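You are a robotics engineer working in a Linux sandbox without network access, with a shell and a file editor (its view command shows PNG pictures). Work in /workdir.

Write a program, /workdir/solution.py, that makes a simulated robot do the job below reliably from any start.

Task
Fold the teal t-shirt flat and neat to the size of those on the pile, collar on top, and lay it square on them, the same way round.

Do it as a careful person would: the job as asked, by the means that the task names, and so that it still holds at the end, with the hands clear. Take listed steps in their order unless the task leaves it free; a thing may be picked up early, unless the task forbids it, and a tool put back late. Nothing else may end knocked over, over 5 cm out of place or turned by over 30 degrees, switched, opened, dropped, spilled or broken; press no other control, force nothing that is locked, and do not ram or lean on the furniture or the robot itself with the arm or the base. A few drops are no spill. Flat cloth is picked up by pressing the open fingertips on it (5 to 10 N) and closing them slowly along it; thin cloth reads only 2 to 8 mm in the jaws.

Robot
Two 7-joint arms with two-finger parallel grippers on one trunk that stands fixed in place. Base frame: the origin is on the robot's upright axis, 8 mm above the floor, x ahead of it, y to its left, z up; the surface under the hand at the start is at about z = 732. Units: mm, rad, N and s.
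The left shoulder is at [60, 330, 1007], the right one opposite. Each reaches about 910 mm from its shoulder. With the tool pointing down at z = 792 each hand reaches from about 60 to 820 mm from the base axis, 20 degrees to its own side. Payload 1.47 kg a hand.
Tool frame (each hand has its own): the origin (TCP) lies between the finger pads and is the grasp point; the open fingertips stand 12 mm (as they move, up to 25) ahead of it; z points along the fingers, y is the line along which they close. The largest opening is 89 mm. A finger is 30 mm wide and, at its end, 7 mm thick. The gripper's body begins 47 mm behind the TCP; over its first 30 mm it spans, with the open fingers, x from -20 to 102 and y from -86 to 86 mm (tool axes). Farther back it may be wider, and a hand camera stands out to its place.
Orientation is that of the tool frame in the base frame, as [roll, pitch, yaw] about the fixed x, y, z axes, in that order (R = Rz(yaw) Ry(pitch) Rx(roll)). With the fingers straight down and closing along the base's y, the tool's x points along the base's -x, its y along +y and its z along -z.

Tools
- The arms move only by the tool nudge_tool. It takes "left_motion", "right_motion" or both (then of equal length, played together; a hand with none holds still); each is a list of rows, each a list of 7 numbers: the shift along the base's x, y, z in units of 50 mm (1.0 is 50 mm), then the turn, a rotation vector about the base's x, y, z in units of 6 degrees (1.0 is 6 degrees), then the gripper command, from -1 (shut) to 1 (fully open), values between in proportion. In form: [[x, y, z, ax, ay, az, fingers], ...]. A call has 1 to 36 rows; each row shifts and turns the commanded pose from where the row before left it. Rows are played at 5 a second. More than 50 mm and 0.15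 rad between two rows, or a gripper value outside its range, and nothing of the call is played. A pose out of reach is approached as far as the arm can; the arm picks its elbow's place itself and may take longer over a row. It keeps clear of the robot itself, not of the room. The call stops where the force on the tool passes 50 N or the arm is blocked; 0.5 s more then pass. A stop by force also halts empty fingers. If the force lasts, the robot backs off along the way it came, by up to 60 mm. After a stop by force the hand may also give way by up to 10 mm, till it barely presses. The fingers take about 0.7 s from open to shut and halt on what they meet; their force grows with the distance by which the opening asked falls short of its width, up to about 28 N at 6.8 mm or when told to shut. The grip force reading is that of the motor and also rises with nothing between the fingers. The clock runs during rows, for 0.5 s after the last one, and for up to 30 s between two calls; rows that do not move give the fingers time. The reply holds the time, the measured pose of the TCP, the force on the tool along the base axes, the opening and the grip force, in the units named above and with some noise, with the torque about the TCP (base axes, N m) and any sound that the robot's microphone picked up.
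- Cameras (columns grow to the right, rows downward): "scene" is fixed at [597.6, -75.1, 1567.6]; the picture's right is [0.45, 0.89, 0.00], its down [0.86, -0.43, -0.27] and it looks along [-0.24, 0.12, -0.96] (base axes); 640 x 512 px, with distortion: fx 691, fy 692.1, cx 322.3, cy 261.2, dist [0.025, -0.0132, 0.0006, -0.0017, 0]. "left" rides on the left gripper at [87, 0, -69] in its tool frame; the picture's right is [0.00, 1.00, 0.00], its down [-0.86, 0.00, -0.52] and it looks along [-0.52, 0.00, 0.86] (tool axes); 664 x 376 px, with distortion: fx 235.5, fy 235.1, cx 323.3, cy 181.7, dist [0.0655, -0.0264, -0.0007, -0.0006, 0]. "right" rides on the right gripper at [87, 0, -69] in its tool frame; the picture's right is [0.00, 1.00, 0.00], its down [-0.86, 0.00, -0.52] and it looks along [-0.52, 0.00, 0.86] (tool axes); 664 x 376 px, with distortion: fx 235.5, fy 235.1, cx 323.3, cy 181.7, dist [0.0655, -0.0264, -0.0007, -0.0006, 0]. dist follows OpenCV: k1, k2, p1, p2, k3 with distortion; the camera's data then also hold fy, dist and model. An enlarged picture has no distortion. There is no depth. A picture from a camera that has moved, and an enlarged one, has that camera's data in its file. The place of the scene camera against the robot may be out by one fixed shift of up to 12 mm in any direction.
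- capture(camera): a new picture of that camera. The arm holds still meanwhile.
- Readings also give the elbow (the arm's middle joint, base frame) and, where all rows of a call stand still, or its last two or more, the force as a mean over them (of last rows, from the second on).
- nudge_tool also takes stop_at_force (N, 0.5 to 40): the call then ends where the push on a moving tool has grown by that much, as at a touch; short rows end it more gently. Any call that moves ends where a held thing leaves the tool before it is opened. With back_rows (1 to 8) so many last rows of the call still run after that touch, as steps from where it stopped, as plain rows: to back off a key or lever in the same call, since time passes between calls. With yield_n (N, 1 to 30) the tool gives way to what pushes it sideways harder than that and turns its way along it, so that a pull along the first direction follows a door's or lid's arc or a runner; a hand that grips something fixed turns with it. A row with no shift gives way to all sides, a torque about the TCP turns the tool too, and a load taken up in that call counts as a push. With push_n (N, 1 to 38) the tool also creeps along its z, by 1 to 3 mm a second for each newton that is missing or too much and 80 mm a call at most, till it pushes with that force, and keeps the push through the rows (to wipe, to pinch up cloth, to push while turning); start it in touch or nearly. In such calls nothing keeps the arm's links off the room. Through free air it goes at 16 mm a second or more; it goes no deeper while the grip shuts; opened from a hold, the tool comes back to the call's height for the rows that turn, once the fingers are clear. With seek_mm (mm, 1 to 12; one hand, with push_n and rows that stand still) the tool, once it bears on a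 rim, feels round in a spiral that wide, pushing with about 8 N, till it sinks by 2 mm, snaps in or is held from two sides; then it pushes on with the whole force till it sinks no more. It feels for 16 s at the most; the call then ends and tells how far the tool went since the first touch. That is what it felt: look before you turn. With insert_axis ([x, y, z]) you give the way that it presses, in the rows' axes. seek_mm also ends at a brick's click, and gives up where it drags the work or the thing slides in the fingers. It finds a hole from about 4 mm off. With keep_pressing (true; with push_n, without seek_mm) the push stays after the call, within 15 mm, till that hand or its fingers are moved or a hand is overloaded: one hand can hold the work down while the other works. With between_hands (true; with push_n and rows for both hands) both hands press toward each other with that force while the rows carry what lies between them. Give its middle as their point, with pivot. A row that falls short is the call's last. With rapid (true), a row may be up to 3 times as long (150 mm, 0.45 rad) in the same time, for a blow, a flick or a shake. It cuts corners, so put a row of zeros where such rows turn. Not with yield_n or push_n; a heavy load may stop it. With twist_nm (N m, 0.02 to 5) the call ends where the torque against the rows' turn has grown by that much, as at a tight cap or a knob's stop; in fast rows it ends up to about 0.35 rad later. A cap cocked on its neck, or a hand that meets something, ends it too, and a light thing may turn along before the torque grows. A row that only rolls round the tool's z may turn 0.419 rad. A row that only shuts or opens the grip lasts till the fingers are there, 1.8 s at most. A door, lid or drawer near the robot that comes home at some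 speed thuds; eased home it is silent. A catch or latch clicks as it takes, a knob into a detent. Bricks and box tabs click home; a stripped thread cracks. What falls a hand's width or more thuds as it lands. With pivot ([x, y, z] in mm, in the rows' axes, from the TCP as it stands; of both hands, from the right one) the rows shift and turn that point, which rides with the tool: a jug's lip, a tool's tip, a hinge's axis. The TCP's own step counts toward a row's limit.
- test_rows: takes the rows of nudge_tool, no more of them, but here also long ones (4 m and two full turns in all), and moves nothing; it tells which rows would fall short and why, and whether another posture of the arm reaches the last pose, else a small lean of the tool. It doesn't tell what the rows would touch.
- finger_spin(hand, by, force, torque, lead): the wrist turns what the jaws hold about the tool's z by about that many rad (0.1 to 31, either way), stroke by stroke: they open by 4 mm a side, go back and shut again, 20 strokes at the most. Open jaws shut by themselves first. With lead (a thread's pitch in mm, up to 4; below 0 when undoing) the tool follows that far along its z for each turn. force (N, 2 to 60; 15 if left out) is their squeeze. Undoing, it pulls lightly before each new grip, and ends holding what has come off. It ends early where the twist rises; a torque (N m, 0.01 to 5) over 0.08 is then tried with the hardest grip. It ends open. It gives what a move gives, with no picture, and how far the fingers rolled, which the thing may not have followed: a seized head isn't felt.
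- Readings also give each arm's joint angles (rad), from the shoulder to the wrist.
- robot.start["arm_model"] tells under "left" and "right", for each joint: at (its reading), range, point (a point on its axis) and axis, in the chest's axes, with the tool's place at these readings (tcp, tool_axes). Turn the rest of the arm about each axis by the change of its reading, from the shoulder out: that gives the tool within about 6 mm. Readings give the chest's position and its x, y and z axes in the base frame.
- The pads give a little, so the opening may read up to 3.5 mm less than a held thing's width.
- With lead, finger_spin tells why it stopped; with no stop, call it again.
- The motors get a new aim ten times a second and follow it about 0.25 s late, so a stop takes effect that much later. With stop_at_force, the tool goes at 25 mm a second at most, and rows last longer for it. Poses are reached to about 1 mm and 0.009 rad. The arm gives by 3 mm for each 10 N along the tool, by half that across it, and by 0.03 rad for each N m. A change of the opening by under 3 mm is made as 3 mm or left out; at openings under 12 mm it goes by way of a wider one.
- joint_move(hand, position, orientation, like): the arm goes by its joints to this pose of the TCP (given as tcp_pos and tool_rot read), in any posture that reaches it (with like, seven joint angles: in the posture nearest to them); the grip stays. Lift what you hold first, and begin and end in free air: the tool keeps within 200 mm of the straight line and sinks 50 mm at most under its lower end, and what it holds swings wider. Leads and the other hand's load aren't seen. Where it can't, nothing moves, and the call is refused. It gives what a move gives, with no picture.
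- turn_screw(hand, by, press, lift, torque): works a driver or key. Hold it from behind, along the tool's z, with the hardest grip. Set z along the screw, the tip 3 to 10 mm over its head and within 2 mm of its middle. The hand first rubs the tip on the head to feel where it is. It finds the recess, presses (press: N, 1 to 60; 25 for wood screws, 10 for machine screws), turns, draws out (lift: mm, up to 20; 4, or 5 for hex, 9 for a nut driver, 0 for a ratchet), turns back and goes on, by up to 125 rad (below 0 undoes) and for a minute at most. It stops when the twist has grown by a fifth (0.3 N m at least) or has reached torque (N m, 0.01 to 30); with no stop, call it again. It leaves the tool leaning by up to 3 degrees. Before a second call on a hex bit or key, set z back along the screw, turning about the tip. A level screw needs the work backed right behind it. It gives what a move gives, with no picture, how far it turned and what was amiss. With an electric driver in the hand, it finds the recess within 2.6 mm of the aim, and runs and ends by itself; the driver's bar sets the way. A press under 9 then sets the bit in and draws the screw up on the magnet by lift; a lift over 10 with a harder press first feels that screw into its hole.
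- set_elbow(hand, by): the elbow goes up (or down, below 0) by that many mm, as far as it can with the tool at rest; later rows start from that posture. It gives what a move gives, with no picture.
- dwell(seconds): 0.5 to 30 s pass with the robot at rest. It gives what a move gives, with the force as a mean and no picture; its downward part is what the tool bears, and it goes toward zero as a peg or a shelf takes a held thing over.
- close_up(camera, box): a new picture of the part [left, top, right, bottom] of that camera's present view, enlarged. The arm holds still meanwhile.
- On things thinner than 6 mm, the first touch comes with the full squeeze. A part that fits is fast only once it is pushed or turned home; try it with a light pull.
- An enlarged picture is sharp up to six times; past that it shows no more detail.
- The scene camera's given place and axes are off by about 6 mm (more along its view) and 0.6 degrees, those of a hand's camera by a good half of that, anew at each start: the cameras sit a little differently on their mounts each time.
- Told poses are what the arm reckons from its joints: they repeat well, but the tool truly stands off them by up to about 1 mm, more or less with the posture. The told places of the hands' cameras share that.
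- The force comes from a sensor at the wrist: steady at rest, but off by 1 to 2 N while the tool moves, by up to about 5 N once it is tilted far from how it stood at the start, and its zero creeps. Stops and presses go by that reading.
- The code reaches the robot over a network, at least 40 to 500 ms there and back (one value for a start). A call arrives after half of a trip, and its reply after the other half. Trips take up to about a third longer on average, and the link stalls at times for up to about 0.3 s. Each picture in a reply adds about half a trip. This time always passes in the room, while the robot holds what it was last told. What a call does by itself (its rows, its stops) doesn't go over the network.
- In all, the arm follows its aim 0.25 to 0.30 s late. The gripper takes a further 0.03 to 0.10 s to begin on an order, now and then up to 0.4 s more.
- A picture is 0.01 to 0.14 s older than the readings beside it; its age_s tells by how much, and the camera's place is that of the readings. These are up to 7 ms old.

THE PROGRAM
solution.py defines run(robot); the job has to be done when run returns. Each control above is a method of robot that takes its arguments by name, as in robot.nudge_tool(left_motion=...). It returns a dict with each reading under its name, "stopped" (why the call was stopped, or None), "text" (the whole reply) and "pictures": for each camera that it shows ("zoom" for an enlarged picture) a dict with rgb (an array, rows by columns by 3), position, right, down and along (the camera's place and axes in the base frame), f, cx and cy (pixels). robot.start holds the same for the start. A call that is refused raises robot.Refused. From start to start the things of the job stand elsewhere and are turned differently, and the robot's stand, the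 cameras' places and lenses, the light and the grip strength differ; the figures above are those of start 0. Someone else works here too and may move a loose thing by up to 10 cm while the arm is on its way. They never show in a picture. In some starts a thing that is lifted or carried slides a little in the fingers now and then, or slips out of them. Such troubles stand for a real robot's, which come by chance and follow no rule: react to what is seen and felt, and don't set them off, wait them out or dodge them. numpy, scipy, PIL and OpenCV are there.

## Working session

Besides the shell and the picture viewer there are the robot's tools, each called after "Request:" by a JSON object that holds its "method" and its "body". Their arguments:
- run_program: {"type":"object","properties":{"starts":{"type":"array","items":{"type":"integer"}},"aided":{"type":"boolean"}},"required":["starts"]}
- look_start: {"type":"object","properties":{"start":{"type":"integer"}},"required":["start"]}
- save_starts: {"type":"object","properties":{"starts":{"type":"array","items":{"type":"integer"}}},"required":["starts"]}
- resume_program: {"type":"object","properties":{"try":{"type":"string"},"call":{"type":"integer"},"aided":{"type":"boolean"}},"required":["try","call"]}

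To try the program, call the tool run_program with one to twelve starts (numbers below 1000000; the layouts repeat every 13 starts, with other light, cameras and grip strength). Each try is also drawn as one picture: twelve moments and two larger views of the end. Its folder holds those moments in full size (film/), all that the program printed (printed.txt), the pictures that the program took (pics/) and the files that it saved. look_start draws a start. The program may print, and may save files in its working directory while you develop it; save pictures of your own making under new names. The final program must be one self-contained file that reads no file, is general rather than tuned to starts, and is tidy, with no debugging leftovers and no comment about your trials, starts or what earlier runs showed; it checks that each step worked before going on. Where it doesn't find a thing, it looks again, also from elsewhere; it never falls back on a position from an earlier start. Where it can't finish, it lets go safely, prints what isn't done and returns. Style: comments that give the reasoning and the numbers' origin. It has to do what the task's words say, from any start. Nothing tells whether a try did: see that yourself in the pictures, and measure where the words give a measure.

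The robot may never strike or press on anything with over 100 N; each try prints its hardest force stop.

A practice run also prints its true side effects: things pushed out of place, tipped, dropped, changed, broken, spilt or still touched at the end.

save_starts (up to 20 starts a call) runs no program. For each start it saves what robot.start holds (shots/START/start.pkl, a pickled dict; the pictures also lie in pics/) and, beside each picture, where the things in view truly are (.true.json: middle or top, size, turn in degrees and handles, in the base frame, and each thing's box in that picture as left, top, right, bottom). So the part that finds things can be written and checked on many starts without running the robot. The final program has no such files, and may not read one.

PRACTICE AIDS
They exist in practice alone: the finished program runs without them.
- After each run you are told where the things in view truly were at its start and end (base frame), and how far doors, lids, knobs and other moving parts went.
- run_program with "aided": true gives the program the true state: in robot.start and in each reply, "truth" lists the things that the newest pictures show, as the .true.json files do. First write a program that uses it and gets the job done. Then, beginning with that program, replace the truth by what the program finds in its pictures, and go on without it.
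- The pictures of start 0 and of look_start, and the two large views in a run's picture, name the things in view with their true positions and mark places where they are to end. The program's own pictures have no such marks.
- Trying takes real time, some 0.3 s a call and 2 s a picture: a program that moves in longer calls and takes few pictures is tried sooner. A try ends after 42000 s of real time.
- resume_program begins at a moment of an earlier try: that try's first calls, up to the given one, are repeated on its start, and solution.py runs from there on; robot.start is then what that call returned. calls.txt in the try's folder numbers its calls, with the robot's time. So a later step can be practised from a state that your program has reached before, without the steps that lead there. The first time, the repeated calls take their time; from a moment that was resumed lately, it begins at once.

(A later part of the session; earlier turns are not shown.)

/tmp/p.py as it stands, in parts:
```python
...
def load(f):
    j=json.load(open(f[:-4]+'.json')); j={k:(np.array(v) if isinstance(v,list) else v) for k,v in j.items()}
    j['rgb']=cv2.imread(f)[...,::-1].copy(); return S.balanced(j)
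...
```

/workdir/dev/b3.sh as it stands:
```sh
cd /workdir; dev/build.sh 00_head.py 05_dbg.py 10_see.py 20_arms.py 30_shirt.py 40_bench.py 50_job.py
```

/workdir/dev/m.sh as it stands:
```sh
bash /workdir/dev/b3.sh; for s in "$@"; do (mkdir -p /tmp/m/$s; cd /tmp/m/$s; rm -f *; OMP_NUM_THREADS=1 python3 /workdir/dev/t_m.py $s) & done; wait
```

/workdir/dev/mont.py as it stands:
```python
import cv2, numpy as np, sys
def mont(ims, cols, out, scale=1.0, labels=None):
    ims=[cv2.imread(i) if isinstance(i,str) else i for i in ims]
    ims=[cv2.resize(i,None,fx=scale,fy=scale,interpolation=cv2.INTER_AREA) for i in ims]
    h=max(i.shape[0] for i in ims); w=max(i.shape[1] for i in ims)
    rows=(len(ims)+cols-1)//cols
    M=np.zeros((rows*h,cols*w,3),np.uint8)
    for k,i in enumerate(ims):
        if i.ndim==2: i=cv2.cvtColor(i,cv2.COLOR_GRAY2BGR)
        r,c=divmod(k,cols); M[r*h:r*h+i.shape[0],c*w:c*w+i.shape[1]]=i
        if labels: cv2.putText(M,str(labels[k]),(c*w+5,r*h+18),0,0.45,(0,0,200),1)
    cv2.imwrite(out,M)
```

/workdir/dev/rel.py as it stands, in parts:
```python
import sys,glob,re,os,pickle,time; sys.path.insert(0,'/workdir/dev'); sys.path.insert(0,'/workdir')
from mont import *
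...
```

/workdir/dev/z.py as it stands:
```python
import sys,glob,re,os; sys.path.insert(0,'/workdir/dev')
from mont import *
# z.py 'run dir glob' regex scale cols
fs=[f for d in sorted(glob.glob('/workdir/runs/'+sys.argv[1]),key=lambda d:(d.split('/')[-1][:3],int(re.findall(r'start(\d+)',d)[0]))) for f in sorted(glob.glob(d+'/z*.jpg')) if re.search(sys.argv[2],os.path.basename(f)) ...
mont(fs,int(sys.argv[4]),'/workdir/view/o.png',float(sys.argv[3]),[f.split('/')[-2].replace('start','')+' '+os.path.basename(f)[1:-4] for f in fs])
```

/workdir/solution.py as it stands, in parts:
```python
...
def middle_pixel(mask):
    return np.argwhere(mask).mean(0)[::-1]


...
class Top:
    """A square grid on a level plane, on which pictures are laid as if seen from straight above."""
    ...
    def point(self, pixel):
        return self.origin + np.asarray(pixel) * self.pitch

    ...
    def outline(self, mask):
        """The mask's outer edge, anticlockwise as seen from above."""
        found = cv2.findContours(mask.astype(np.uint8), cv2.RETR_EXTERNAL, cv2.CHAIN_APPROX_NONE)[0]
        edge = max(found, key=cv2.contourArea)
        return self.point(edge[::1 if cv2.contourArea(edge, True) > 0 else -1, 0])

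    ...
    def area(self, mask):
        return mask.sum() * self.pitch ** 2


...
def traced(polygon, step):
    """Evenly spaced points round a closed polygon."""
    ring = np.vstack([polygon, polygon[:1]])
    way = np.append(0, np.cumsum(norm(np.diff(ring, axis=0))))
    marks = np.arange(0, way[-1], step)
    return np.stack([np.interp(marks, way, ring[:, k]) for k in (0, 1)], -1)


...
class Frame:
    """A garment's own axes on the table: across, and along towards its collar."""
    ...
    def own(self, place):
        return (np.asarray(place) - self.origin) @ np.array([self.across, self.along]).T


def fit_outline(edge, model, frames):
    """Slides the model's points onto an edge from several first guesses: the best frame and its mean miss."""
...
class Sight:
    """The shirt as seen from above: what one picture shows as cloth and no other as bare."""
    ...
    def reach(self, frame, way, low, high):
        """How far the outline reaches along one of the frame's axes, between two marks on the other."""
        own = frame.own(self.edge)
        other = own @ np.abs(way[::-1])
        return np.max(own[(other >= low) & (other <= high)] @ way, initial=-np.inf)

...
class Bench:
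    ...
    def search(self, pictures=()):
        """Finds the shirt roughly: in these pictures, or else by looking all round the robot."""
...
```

View /workdir/view/o.png

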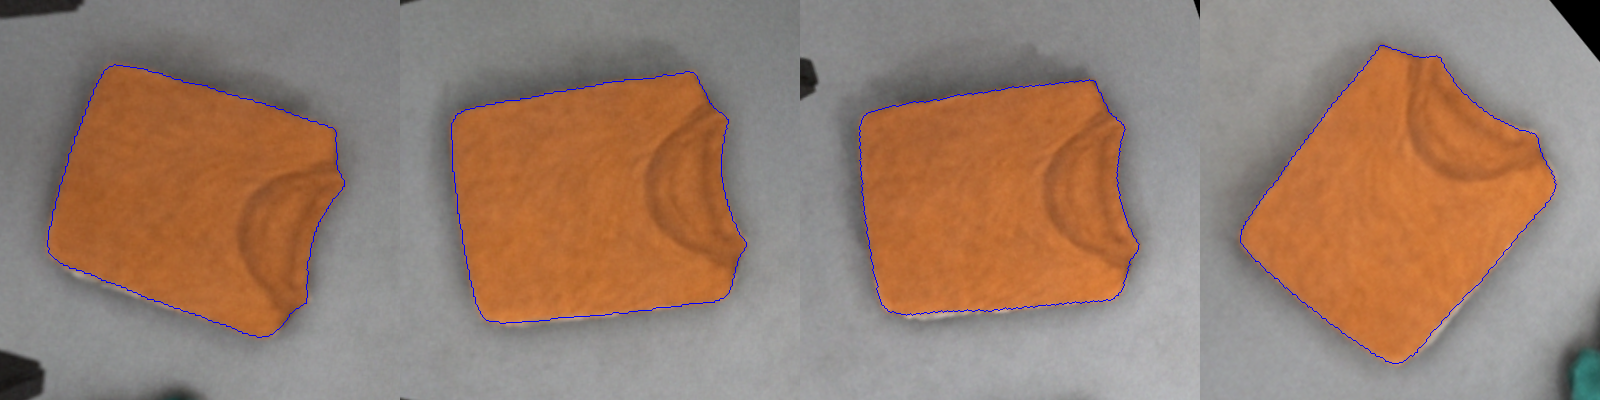

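```bash
cd /workdir && grep -E "\] (lay |flat\?|span|truth shoulders|side |widths|half|grips)" runs/032_start34/log.txt | sed -E "s/'corners.*'own_corners'/own/" | cut -c1-260 | head -60; python3 - <<'E'
import pickle,glob,numpy as np
d=pickle.load(open(sorted(glob.glob('/workdir/runs/032_start34/s*.pkl'))[0],'rb'))
print(np.round(d['table']).astype(int).tolist(), d['pile'])
E
cat shots/34/pics/*scene*.true.json | head -c 1500
```

```text
[   26  29.0 c17] grips 1.76 [('left', -81, 0, 21), ('right', -52, 0, 42)]
[   26  29.0 c17] lay [836, 130] 90.0 [-1.  0.] 230.88
[  309  50.2 c22] span 275.65
[  404  62.7 c28] grips 2.28 [('left', 55, 0, 0), ('right', -52, 0, 0)]
[  404  62.7 c28] lay [461, 130] 90.0 [1. 0.] 232.05
[  527  78.5 c33] span 264.45
[  589  87.0 c37] flat? 3.9 184.69 660.24 135604.0 -12.5
[  590  87.0 c38] grips 1.98 [('left', -55, 12, 11), ('right', 65, 41, 42)]
[  590  87.0 c38] lay [776, 130] 90.0 [-1.  0.] 296.59
[  683  99.4 c41] span 350.7
[  746 106.4 c44] truth shoulders {'centre': [641.0, 126.0, 748.0], own: [[419.0, -33.0, 729.0], [419.0, 280.0, 740.0], [778.0, 280.0, 757.0], [755.0, -98.0, 757.0]], 'lies_open': 0.92, 'neck': [832.0, 137.0, 747.0]}
[  746 106.4 c45] flat? 6.45 192.17 77.82 136712.0 -17.5
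[  753 112.5 c52] grips 1.96 [('left', -57, 18, 17), ('right', 63, 35, 36)]
[  753 112.5 c52] lay [776, 130] 90.0 [-1.  0.] 304.38
[  835 124.2 c55] span 331.31
[  887 131.9 c58] truth shoulders {'centre': [641.0, 122.0, 748.0], own: [[426.0, -45.0, 730.0], [418.0, 267.0, 740.0], [738.0, 367.0, 761.0], [752.0, -104.0, 757.0]], 'lies_open': 0.95, 'neck': [836.0, 134.0, 747.0]}
[  888 131.9 c59] flat? 4.71 238.44 91.23 141960.0 -12.5
[  895 138.0 c66] grips 2.07 [('left', 62, 0, 0), ('right', -55, 0, 0)]
[  895 138.0 c66] lay [461, 130] 90.0 [1. 0.] 263.44
[ 1079 170.0 c80] grips 3.63 [('left', -6, 24, 34), ('right', -6, 35, 60)]
[ 1079 170.0 c80] lay [836, 130] 90.0 [-1.  0.] 176.72
[ 1471 198.3 c85] span 313.62
[ 1592 208.1 c92] grips 2.54 [('left', 53, 0, 0), ('right', -44, 0, 0)]
[ 1592 208.1 c92] lay [461, 130] 90.0 [1. 0.] 166.83
[ 1726 223.2 c97] span 190.07
[ 1803 231.3 c102] grips 1.23 [('left', 7, 42, 42)]
[ 1955 262.7 c111] grips 2.27 [('left', -36, 0, 36), ('right', 63, 24, 59)]
[ 1955 262.7 c111] lay [881, 85] 90.0 [-1.  0.] 280.67
[ 2068 279.1 c116] span 397.14
[ 2129 291.1 c122] flat? 16.84 238.81 701.43 116712.0 -24.5
[ 2130 291.1 c123] grips 2.8 [('left', 6, 18, 18), ('right', 64, 0, 0)]
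[ 2130 291.1 c123] lay [506, 70] 90.0 [1. 0.] 299.11
[ 2200 303.4 c126] span 333.95
[ 2250 317.4 c131] truth shoulders {'centre': [636.0, 70.0, 749.0], own: [[852.0, 217.0, 748.0], [849.0, -82.0, 747.0], [529.0, -161.0, 753.0], [544.0, 308.0, 756.0]], 'lies_open': 0.95, 'neck': [438.0, 77.0, 747.0]}
[ 2251 317.4 c132] flat? 3.0 240.75 27.94 142548.0 -2.5
[ 2257 322.4 c138] side [247, 309]
[ 2257 322.4 c138] side [155, 45]
[ 2257 322.4 c139] grips 2.59 [('right', 13, 41, 55), ('left', -1, 18, 42)]
[ 2343 337.4 c145] widths 3.27 426.59 [[77, 82, 82, 85, 89], [147, 158, 155, 235, 157]]
[ 2343 337.4 c145] side [-233, 305]
[ 2343 337.4 c145] side [-156, 45]
[ 2344 337.4 c146] grips 2.74 [('left', -1, 0, 28), ('right', 44, 35, 40)]
[ 2454 352.8 c152] widths 8.92 418.71 [[86, 88, 85, 92, 91], [16, 66, 89, 90, 86]]
[ 2454 352.8 c152] widths 8.43 418.39 [[87, 89, 85, 92, 90], [13, 65, 89, 91, 88]]
[ 2461 361.8 c159] flat? 22.61 85.34 31.74 65352.0 -2.5
[ 2463 361.8 c160] grips 1.62 [('left', 66, 0, 18), ('right', -63, 0, 42)]
[ 2463 361.8 c160] lay [821, 130] 90.0 [-1.  0.] 161.25
[ 2556 374.8 c163] span 221.25
[ 2619 386.9 c167] truth shoulders {'centre': [752.0, 135.0, 758.0], own: [[593.0, 150.0, 747.0], [611.0, 96.0, 747.0], [806.0, 146.0, 774.0], [805.0, 97.0, 766.0]], 'lies_open': 0.36, 'neck': [707.0, 142.0, 755.0]}
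[ 2621 386.9 c169] grips 3.58 [('left', 64, 0, 0), ('right', -62, -11, 12)]
[ 2621 386.9 c169] lay [491, 250] 70.0 [ 0.94 -0.34] 103.34
[ 2759 403.8 c175] span 109.55
[ 2820 412.5 c179] flat? 18.82 124.86 72.78 90744.0 -27.5
[ 2821 412.5 c180] grips 3.54 [('left', -60, 24, 23), ('right', 41, 12, 12)]
[ 2821 412.5 c180] lay [491, 70] 90.0 [1. 0.] 236.65
[ 2894 428.9 c188] truth shoulders {'centre': [680.0, 169.0, 753.0], own: [[503.0, 300.0, 747.0], [481.0, 148.0, 747.0], [724.0, 84.0, 747.0], [768.0, 239.0, 751.0]], 'lies_open': 0.63, 'neck': [866.0, 118.0, 749.0]}
[ 2895 428.9 c189] flat? 15.19 115.99 90.18 93272.0 -2.5
[ 2896 428.9 c190] grips 3.49 [('left', -56, 24, 23), ('right', 44, 18, 17)]
[ 2896 428.9 c190] lay [491, 70] 90.0 [1. 0.] 255.14
[ 2944 444.4 c198] truth shoulders {'centre': [681.0, 168.0, 753.0], own: [[503.0, 300.0, 747.0], [481.0, 147.0, 747.0], [724.0, 83.0, 747.0], [770.0, 240.0, 751.0]], 'lies_open': 0.64, 'neck': [868.0, 118.0, 749.0]}
[[926, -680], [981, -675], [1016, -655], [1026, -645], [1111, -435], [1111, -10], [1101, 405], [1096, 415], [946, 545], [756, 545], [571, 540], [451, 535], [436, 530], [431, 525], [431, 415], [446, -480], [466, -655], [476, -665], [486, -670], [536, -675], [856, -685]] (array([ 712.90990809, -267.22618906]), np.float64(0.31984992001351586))
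{"time_s": 0.0, "things": [{"name": "teal t-shirt", "centre": [640.0, 20.0, 771.0], "corners": [[559.0, -39.0, 777.0], [711.0, -94.0, 753.0], [702.0, 116.0, 753.0], [542.0, 84.0, 751.0]], "top_z": 819.0, "own_corners": [[655.0, 9.0, 747.0], [638.0, 73.0, 747.0], [626.0, 114.0, 751.0], [684.0, -69.0, 746.0]], "lies_open": 0.24, "neck": [670.0, 131.0, 747.0], "box": [229, 290, 448, 445]}, {"name": "folded orange t-shirt", "centre": [712.0, -269.0, 777.0], "size": [189.0, 229.0, 21.0], "yaw": -72.0, "tilt": 0, "foot_top_z": [766.0, 787.0], "box": [-8, 335, 176, 526]}, {"name": "folded white t-shirt", "centre": [721.0, -257.0, 756.0], "size": [189.0, 229.0, 21.0], "yaw": -75.0, "tilt": 0, "foot_top_z": [743.0, 768.0], "box": [120, 341, 183, 525]}]}
```

```bash
cd /workdir && cat > dev/pk.py <<'E'
import sys,glob,re,pickle,numpy as np,os
sys.path.insert(0,'/workdir'); os.chdir('/tmp')
import solution as S
def sight(d):
    s=S.Sight.__new__(S.Sight); s.top=S.Top(d['origin']+450,450,2.0)
    s.mask=np.unpackbits(d['mask'])[:450*450].reshape(450,450)>0
    s.area=s.top.area(s.mask); s.edge=s.top.outline(s.mask); s.centre=s.top.point(S.middle_pixel(s.mask)); s.print_area=d['print_area']; return s
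if __name__=='__main__':
  for D in sorted(glob.glob('/workdir/runs/'+sys.argv[1]),key=lambda d:(d.split('/')[-1][:3],int(re.findall(r'start(\d+)',d)[0]))):
    for f in sorted(glob.glob(D+'/s[0-9]*.pkl')):
        d=pickle.load(open(f,'rb'))
        if not re.search(sys.argv[2],d['name']): continue
        s=sight(d)
        if s.area>50000: continue
        fr,miss=S.fit_outline(s.edge,S.traced(S.FOLDED,5),[S.Frame(s.centre,d['pile'][1])])
        size=np.ptp(fr.own(s.edge),axis=0)
        r=[[int(s.reach(fr,(k,0),v-10,v+10)) for v in (-85,-45,0,45,75)] for k in (1,-1)]
        print(D.split('/')[-1].replace('start',''),d['name'],round(miss,1),size.round().astype(int),round(s.area/size.prod(),2),*r,[int(s.reach(fr,(0,-1),u-10,u+10)) for u in (-65,0,65)],int(s.print_area))
E
python3 dev/pk.py '032_*' 'spun|patted'; python3 dev/z.py '032_*' 'spun|patted' 0.45 7
```

```text
032_0 spun 3.2 [191 231] 0.91 [94, 94, 95, 91, 87] [95, 94, 92, 90, 90] [110, 114, 115] 2620
032_0 patted 2.4 [192 232] 0.91 [94, 94, 95, 93, 90] [94, 94, 93, 93, 94] [111, 116, 115] 2668
032_7 spun 3.7 [190 229] 0.91 [93, 95, 94, 90, 86] [91, 92, 92, 94, 93] [112, 112, 116] 3336
032_7 patted 3.0 [202 234] 0.91 [99, 99, 97, 95, 92] [100, 99, 98, 98, 92] [115, 118, 112] 2548
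032_7 spun 4.9 [200 216] 0.92 [92, 95, 97, 100, 100] [90, 95, 97, 97, 98] [106, 110, 112] 3144
032_7 patted 4.4 [209 222] 0.9 [97, 96, 97, 96, 98] [95, 99, 103, 106, 110] [110, 115, 114] 2376
032_14 spun 2.7 [195 226] 0.92 [94, 96, 97, 94, 92] [95, 97, 97, 94, 91] [113, 113, 113] 2896
032_14 patted 3.2 [203 236] 0.91 [93, 98, 99, 99, 97] [97, 97, 101, 102, 97] [117, 119, 114] 2688
032_27 spun 4.6 [200 222] 0.91 [99, 98, 97, 94, 90] [96, 99, 99, 96, 92] [111, 110, 113] 2372
032_27 patted 2.3 [202 237] 0.9 [102, 98, 96, 94, 90] [98, 96, 95, 95, 93] [115, 118, 115] 2260
032_29 spun 4.6 [194 224] 0.89 [95, 92, 93, 95, 97] [94, 95, 96, 92, 93] [112, 110, 106] 3528
032_29 patted 3.1 [198 231] 0.88 [99, 95, 91, 93, 95] [98, 98, 94, 90, 91] [113, 115, 112] 2964
032_34 spun 4.6 [186 221] 0.93 [90, 92, 91, 89, 86] [92, 90, 90, 89, 88] [111, 112, 109] 3000
032_34 patted 2.5 [195 228] 0.92 [97, 96, 94, 94, 92] [95, 95, 96, 93, 87] [113, 117, 113] 1680
032_62 spun 3.6 [188 232] 0.92 [92, 93, 92, 91, 86] [91, 92, 93, 92, 77] [114, 117, 115] 2996
032_62 patted 3.6 [201 231] 0.88 [93, 96, 98, 98, 94] [96, 98, 97, 102, 79] [115, 113, 112] 2756
032_75 spun 4.6 [197 221] 0.91 [96, 97, 96, 95, 89] [96, 98, 97, 94, 94] [109, 114, 113] 2740
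032_75 patted 2.5 [197 232] 0.92 [98, 97, 96, 94, 91] [99, 98, 98, 96, 93] [114, 117, 114] 2708
032_101 spun 7.2 [194 212] 0.89 [92, 92, 94, 96, 97] [93, 91, 94, 95, 96] [96, 105, 110] 2400
032_101 patted 6.4 [204 217] 0.88 [92, 96, 100, 101, 95] [90, 96, 97, 100, 100] [108, 111, 114] 2284
```

View /workdir/view/o.png

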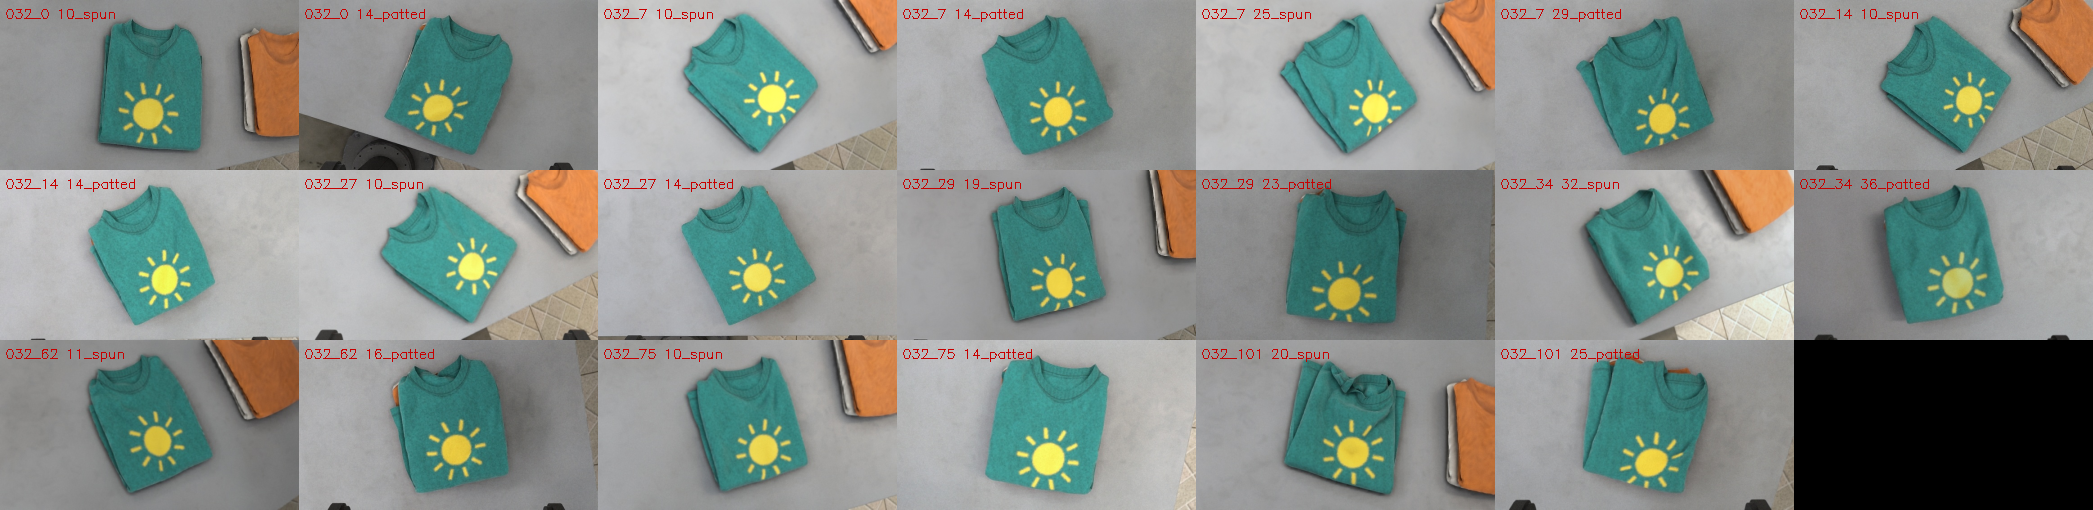

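```bash
cd /workdir && cat > /tmp/p.py <<'E'
import sys; sys.path.insert(0,'/workdir/dev')
from pk import *
import cv2
A=cv2.contourArea(np.float32(S.FOLDED))
for D in sorted(glob.glob('/workdir/runs/02[5-9]_*')+glob.glob('/workdir/runs/032_*'),key=lambda d:(d.split('/')[-1][:3],int(re.findall(r'start(\d+)',d)[0]))):
    o=[]
    for f in sorted(glob.glob(D+'/s[0-9]*.pkl')):
        d=pickle.load(open(f,'rb'))
        if not re.search('spun|placed|patted',d['name']): continue
        s=sight(d)
        if s.area>50000: continue
        k=np.sqrt(A/s.area); e=s.centre+k*(s.edge-s.centre)
        fr,miss=S.fit_outline(e,S.traced(S.FOLDED,5),[S.Frame(s.centre,d['pile'][1])])
        out=max(-cv2.pointPolygonTest(np.float32(S.FOLDED),tuple(map(float,p)),True) for p in fr.own(e))
        o.append(f"{d['name'][:2]} {miss:.1f} k{k:.2f} o{out:.0f}")
    if o: print(D.split('/')[-1].replace('start',''),' | '.join(o))
E
python3 /tmp/p.py
```

```text
027_3 sp 3.5 k1.03 o6 | pl 3.3 k1.02 o11
027_5 sp 2.5 k1.04 o7 | pl 14.6 k0.95 o70
027_7 sp 2.9 k1.03 o8 | pl 3.1 k1.02 o8
027_11 sp 3.8 k1.01 o8 | pl 2.0 k0.99 o3 | pl 2.8 k0.98 o5
027_12 sp 3.6 k1.01 o6 | pl 2.9 k1.01 o7 | pl 4.0 k0.99 o7
027_22 sp 3.0 k1.01 o7 | pl 3.2 k0.97 o9
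027_28 sp 2.5 k1.06 o7 | pl 2.8 k1.05 o6
027_35 sp 2.4 k1.02 o6 | pl 2.4 k0.99 o4
028_3 sp 2.6 k1.03 o6 | pl 3.2 k1.01 o8
028_5 sp 4.1 k1.03 o15 | sp 4.6 k1.01 o15 | pl 12.1 k1.00 o27
028_10 sp 4.4 k1.00 o8 | pl 4.7 k1.01 o9
028_12 sp 2.3 k1.03 o4 | pl 2.0 k1.02 o4
028_22 sp 3.2 k1.04 o13 | pl 3.0 k1.04 o11
029_1 sp 3.5 k1.03 o5 | pl 3.0 k1.00 o5
029_4 sp 2.6 k1.00 o8 | pl 2.1 k0.96 o5
029_5 sp 3.3 k1.01 o5 | pl 3.6 k1.01 o11
029_6 sp 3.2 k1.05 o8 | pl 2.5 k1.02 o6
029_8 sp 4.3 k0.99 o9 | pl 3.1 k0.98 o6
029_9 sp 3.7 k1.01 o7 | pl 2.8 k0.98 o8
029_10 sp 3.2 k1.01 o7 | pl 3.2 k1.00 o6
029_13 sp 2.9 k1.00 o8 | pl 3.1 k1.00 o7
029_26 sp 3.1 k1.01 o6 | pl 2.5 k1.00 o6
029_36 sp 2.2 k1.02 o4 | pl 4.8 k0.99 o9
032_0 sp 2.7 k1.02 o6 | pl 2.3 k1.01 o5 | pa 2.2 k1.01 o5
032_7 sp 3.0 k1.02 o7 | pl 3.1 k0.99 o7 | pa 2.9 k0.98 o6 | sp 4.3 k1.02 o9 | pl 4.7 k1.00 o17 | pa 4.5 k0.99 o14
032_14 sp 2.5 k1.01 o4 | pl 3.0 k0.98 o6 | pa 2.7 k0.97 o5
032_27 sp 4.4 k1.01 o8 | pl 2.3 k0.98 o6 | pa 2.3 k0.98 o6
032_29 sp 3.5 k1.03 o8 | pl 3.6 k1.02 o9 | pa 2.9 k1.01 o7
032_34 sp 2.2 k1.04 o5 | pl 2.6 k1.01 o5 | pa 2.4 k1.00 o4
032_62 sp 3.1 k1.02 o8 | pl 5.5 k1.02 o12 | pl 3.5 k1.00 o9 | pa 3.5 k1.00 o9
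032_75 sp 4.4 k1.02 o7 | pl 2.8 k1.00 o6 | pa 2.5 k0.99 o5
032_101 sp 5.8 k1.06 o12 | pl 5.0 k1.04 o7 | pl 6.0 k1.03 o14 | pa 5.8 k1.03 o11
```

```bash
cd /workdir && for d in runs/032_*; do echo -n "${d##*start}: "; grep -h "\] pressed" $d/log.txt | sed -E 's/.*pressed //; s/\.[0-9]+$//; s/, /,/' | tr '\n' ' '; echo; done; grep -E "\] (pressed|thick|look)" runs/032_start0/log.txt | cut -c1-60
```

```text
0: [-54,-57] 8 [-10,-30] 9 [65,-3] 8 [62,-44] 8 [36,-2] 9 
101: [23,-58] 14 [ 8.9 -5.4] 14 [65,-40] 13 [-48,-83] 10 [-33,23] 9 
14: [-1,60] 7 [-64,-80] 10 [65,-15] 11 [-63,-25] 11 [65,-89] 10 
21: 
27: [-49,-47] 8 [15,-33] 10 [-65,-11] 8 [65,-4] 8 [-29,-95] 7 
29: [65,-22] 9 [0,-45] 11 [-58,74] 9 [-65,5] 8 [65,-72] 10 
34: [65,-77] 11 [65,-27] 10 [-59,-30] 12 [-65,19] 10 [29,-91] 10 
48: 
62: [-65,-95] 11 
7: [47,-52] 9 [-5,-77] 6 [-65,-9] 8 [65,1] 8 [-57,-90] 9 [-62,-58] 9 [63,-15] 10 [41,-60] 8 [-19,-29] 8 [-65,9] 7 
75: [37,80] 10 [-65,-86] 12 [65,-32] 10 [63,-89] 11 [-62,73] 12 
88: 
[   24  27.9 c15] look heap 33880.0 0.0 True
[  423  60.1 c26] look corners 103552.0 0.0 True
[  617  85.2 c36] look corners 135000.0 0.0 True
[  769 105.4 c44] look shoulders 141948.0 0.0 True
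[  887 130.8 c58] look side1 100876.0 0.0 True
[  998 146.4 c65] look side-1 72608.0 0.0 True
[ 1172 168.1 c73] look half 40140.0 3100.0 True
[ 1354 191.3 c84] look spun 39952.0 2620.0 True
[ 1702 220.1 c100] look placed 40760.0 2728.0 True
[ 1709 225.0 c107] thick [26, 33, 35, 36]
[ 1760 231.3 c109] pressed [-54, -57] 8.51
[ 1824 236.6 c112] pressed [-10, -30] 9.16
[ 1882 241.9 c115] pressed [65, -3] 8.29
[ 1927 247.3 c118] pressed [62, -44] 8.23
[ 1969 252.5 c121] pressed [36, -2] 9.01
[ 1984 256.3 c124] look patted 40692.0 2668.0 True
```

```bash
cd /workdir; for s in 2 15 67 80 28 41 54 93 106 23 49 88 101; do python3 - <<E
import json,glob
t={}
for f in glob.glob('shots/$s/pics/*.true.json'):
    for x in json.load(open(f))['things']: t[x['name']]=x
print($s,[(k[-14:-8],[int(c) for c in v['centre'][:2]],v.get('yaw')) for k,v in t.items() if 'white' not in k])
E
done; ls runs | grep -E "start(2|15|67|80)$"
```

```text
2 [('teal', [324, -821], None)]
15 [('teal', [324, -821], None)]
67 [('teal', [324, -821], None)]
80 [('teal', [324, -821], None)]
28 [('teal', [606, -69], None), ('orange', [506, -448], -109.0)]
41 [('teal', [606, -69], None), ('orange', [506, -448], -109.0)]
54 [('teal', [606, -69], None), ('orange', [506, -448], -109.0)]
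93 [('teal', [606, -69], None)]
106 [('teal', [606, -69], None), ('orange', [506, -448], -109.0)]
23 [('teal', [677, -442], None), ('orange', [450, -646], -142.0)]
49 [('teal', [677, -442], None), ('orange', [450, -646], -142.0)]
88 [('teal', [677, -442], None), ('orange', [450, -646], -142.0)]
101 [('teal', [677, -442], None), ('orange', [450, -646], -142.0)]
002_start2
```

```bash
cd /workdir && bash dev/m.sh 2 23 >/dev/null 2>&1; grep -E "\] (heap|felt|pile|fetch)" /tmp/m/2/log.txt | head -8 | cut -c1-150; ls /tmp/m/2 | head -5; python3 - <<'E'
import pickle,glob,numpy as np
for s in (2,23):
    d=pickle.load(open(sorted(glob.glob(f'/tmp/m/{s}/s*.pkl'))[0],'rb'))
    print(np.round(d['table']).astype(int).tolist(), d['pile'])
E
python3 - <<'E'
import sys; sys.path.insert(0,'/workdir/dev')
from mont import *
import glob
mont(sorted(glob.glob('/workdir/shots/2/pics/*.png'))+sorted(glob.glob('/workdir/runs/002_start2/film/*'))[:1],4,'/workdir/view/o.png',0.7,['']*4)
E
```

```text
[    0   0.6 c4] heap [320, -821, 735]
[    0   5.2 c6] felt 735.28 731.0
[    0   6.8 c9] pile [-50, -721] -99.8 1.43 [184, 220] None
[    0  11.0 c11] felt 773.0 774.0
[    1  12.8 c15] pile moved? 0.0 0.0
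[    2  12.8 c15] fetch [310, -821] [550, -721]
[    2  25.0 c25] pile moved? 0.0 0.0
[    4  25.0 c25] fetch [530, -611] [780, -681]
log.txt
s02.pkl
s03.pkl
s04.pkl
s05.pkl
[[360, -1196], [890, -1191], [895, -1186], [900, -1156], [920, -831], [925, -611], [925, -541], [920, -531], [900, -526], [675, -521], [120, -511], [-130, -511], [-140, -516], [-275, -751], [-280, -781], [-285, -1036], [-285, -1176], [-280, -1181], [-260, -1186], [5, -1191], [295, -1196]] (array([ -50.41974212, -721.44520646]), np.float64(4.541356552673076))
[[465, -1106], [500, -1081], [680, -941], [1070, -636], [1325, -416], [1335, -406], [1340, -396], [1350, -361], [1350, -351], [1340, -306], [1300, -246], [1250, -181], [1070, 49], [1030, 99], [1010, 124], [985, 149], [970, 149], [890, 89], [550, -176], [255, -406], [245, -416], [90, -616], [85, -626], [85, -641], [110, -676], [270, -881], [430, -1086], [445, -1101], [455, -1106]] (array([ 450.76220804, -647.03008974]), np.float64(-0.9046828783401795))
```

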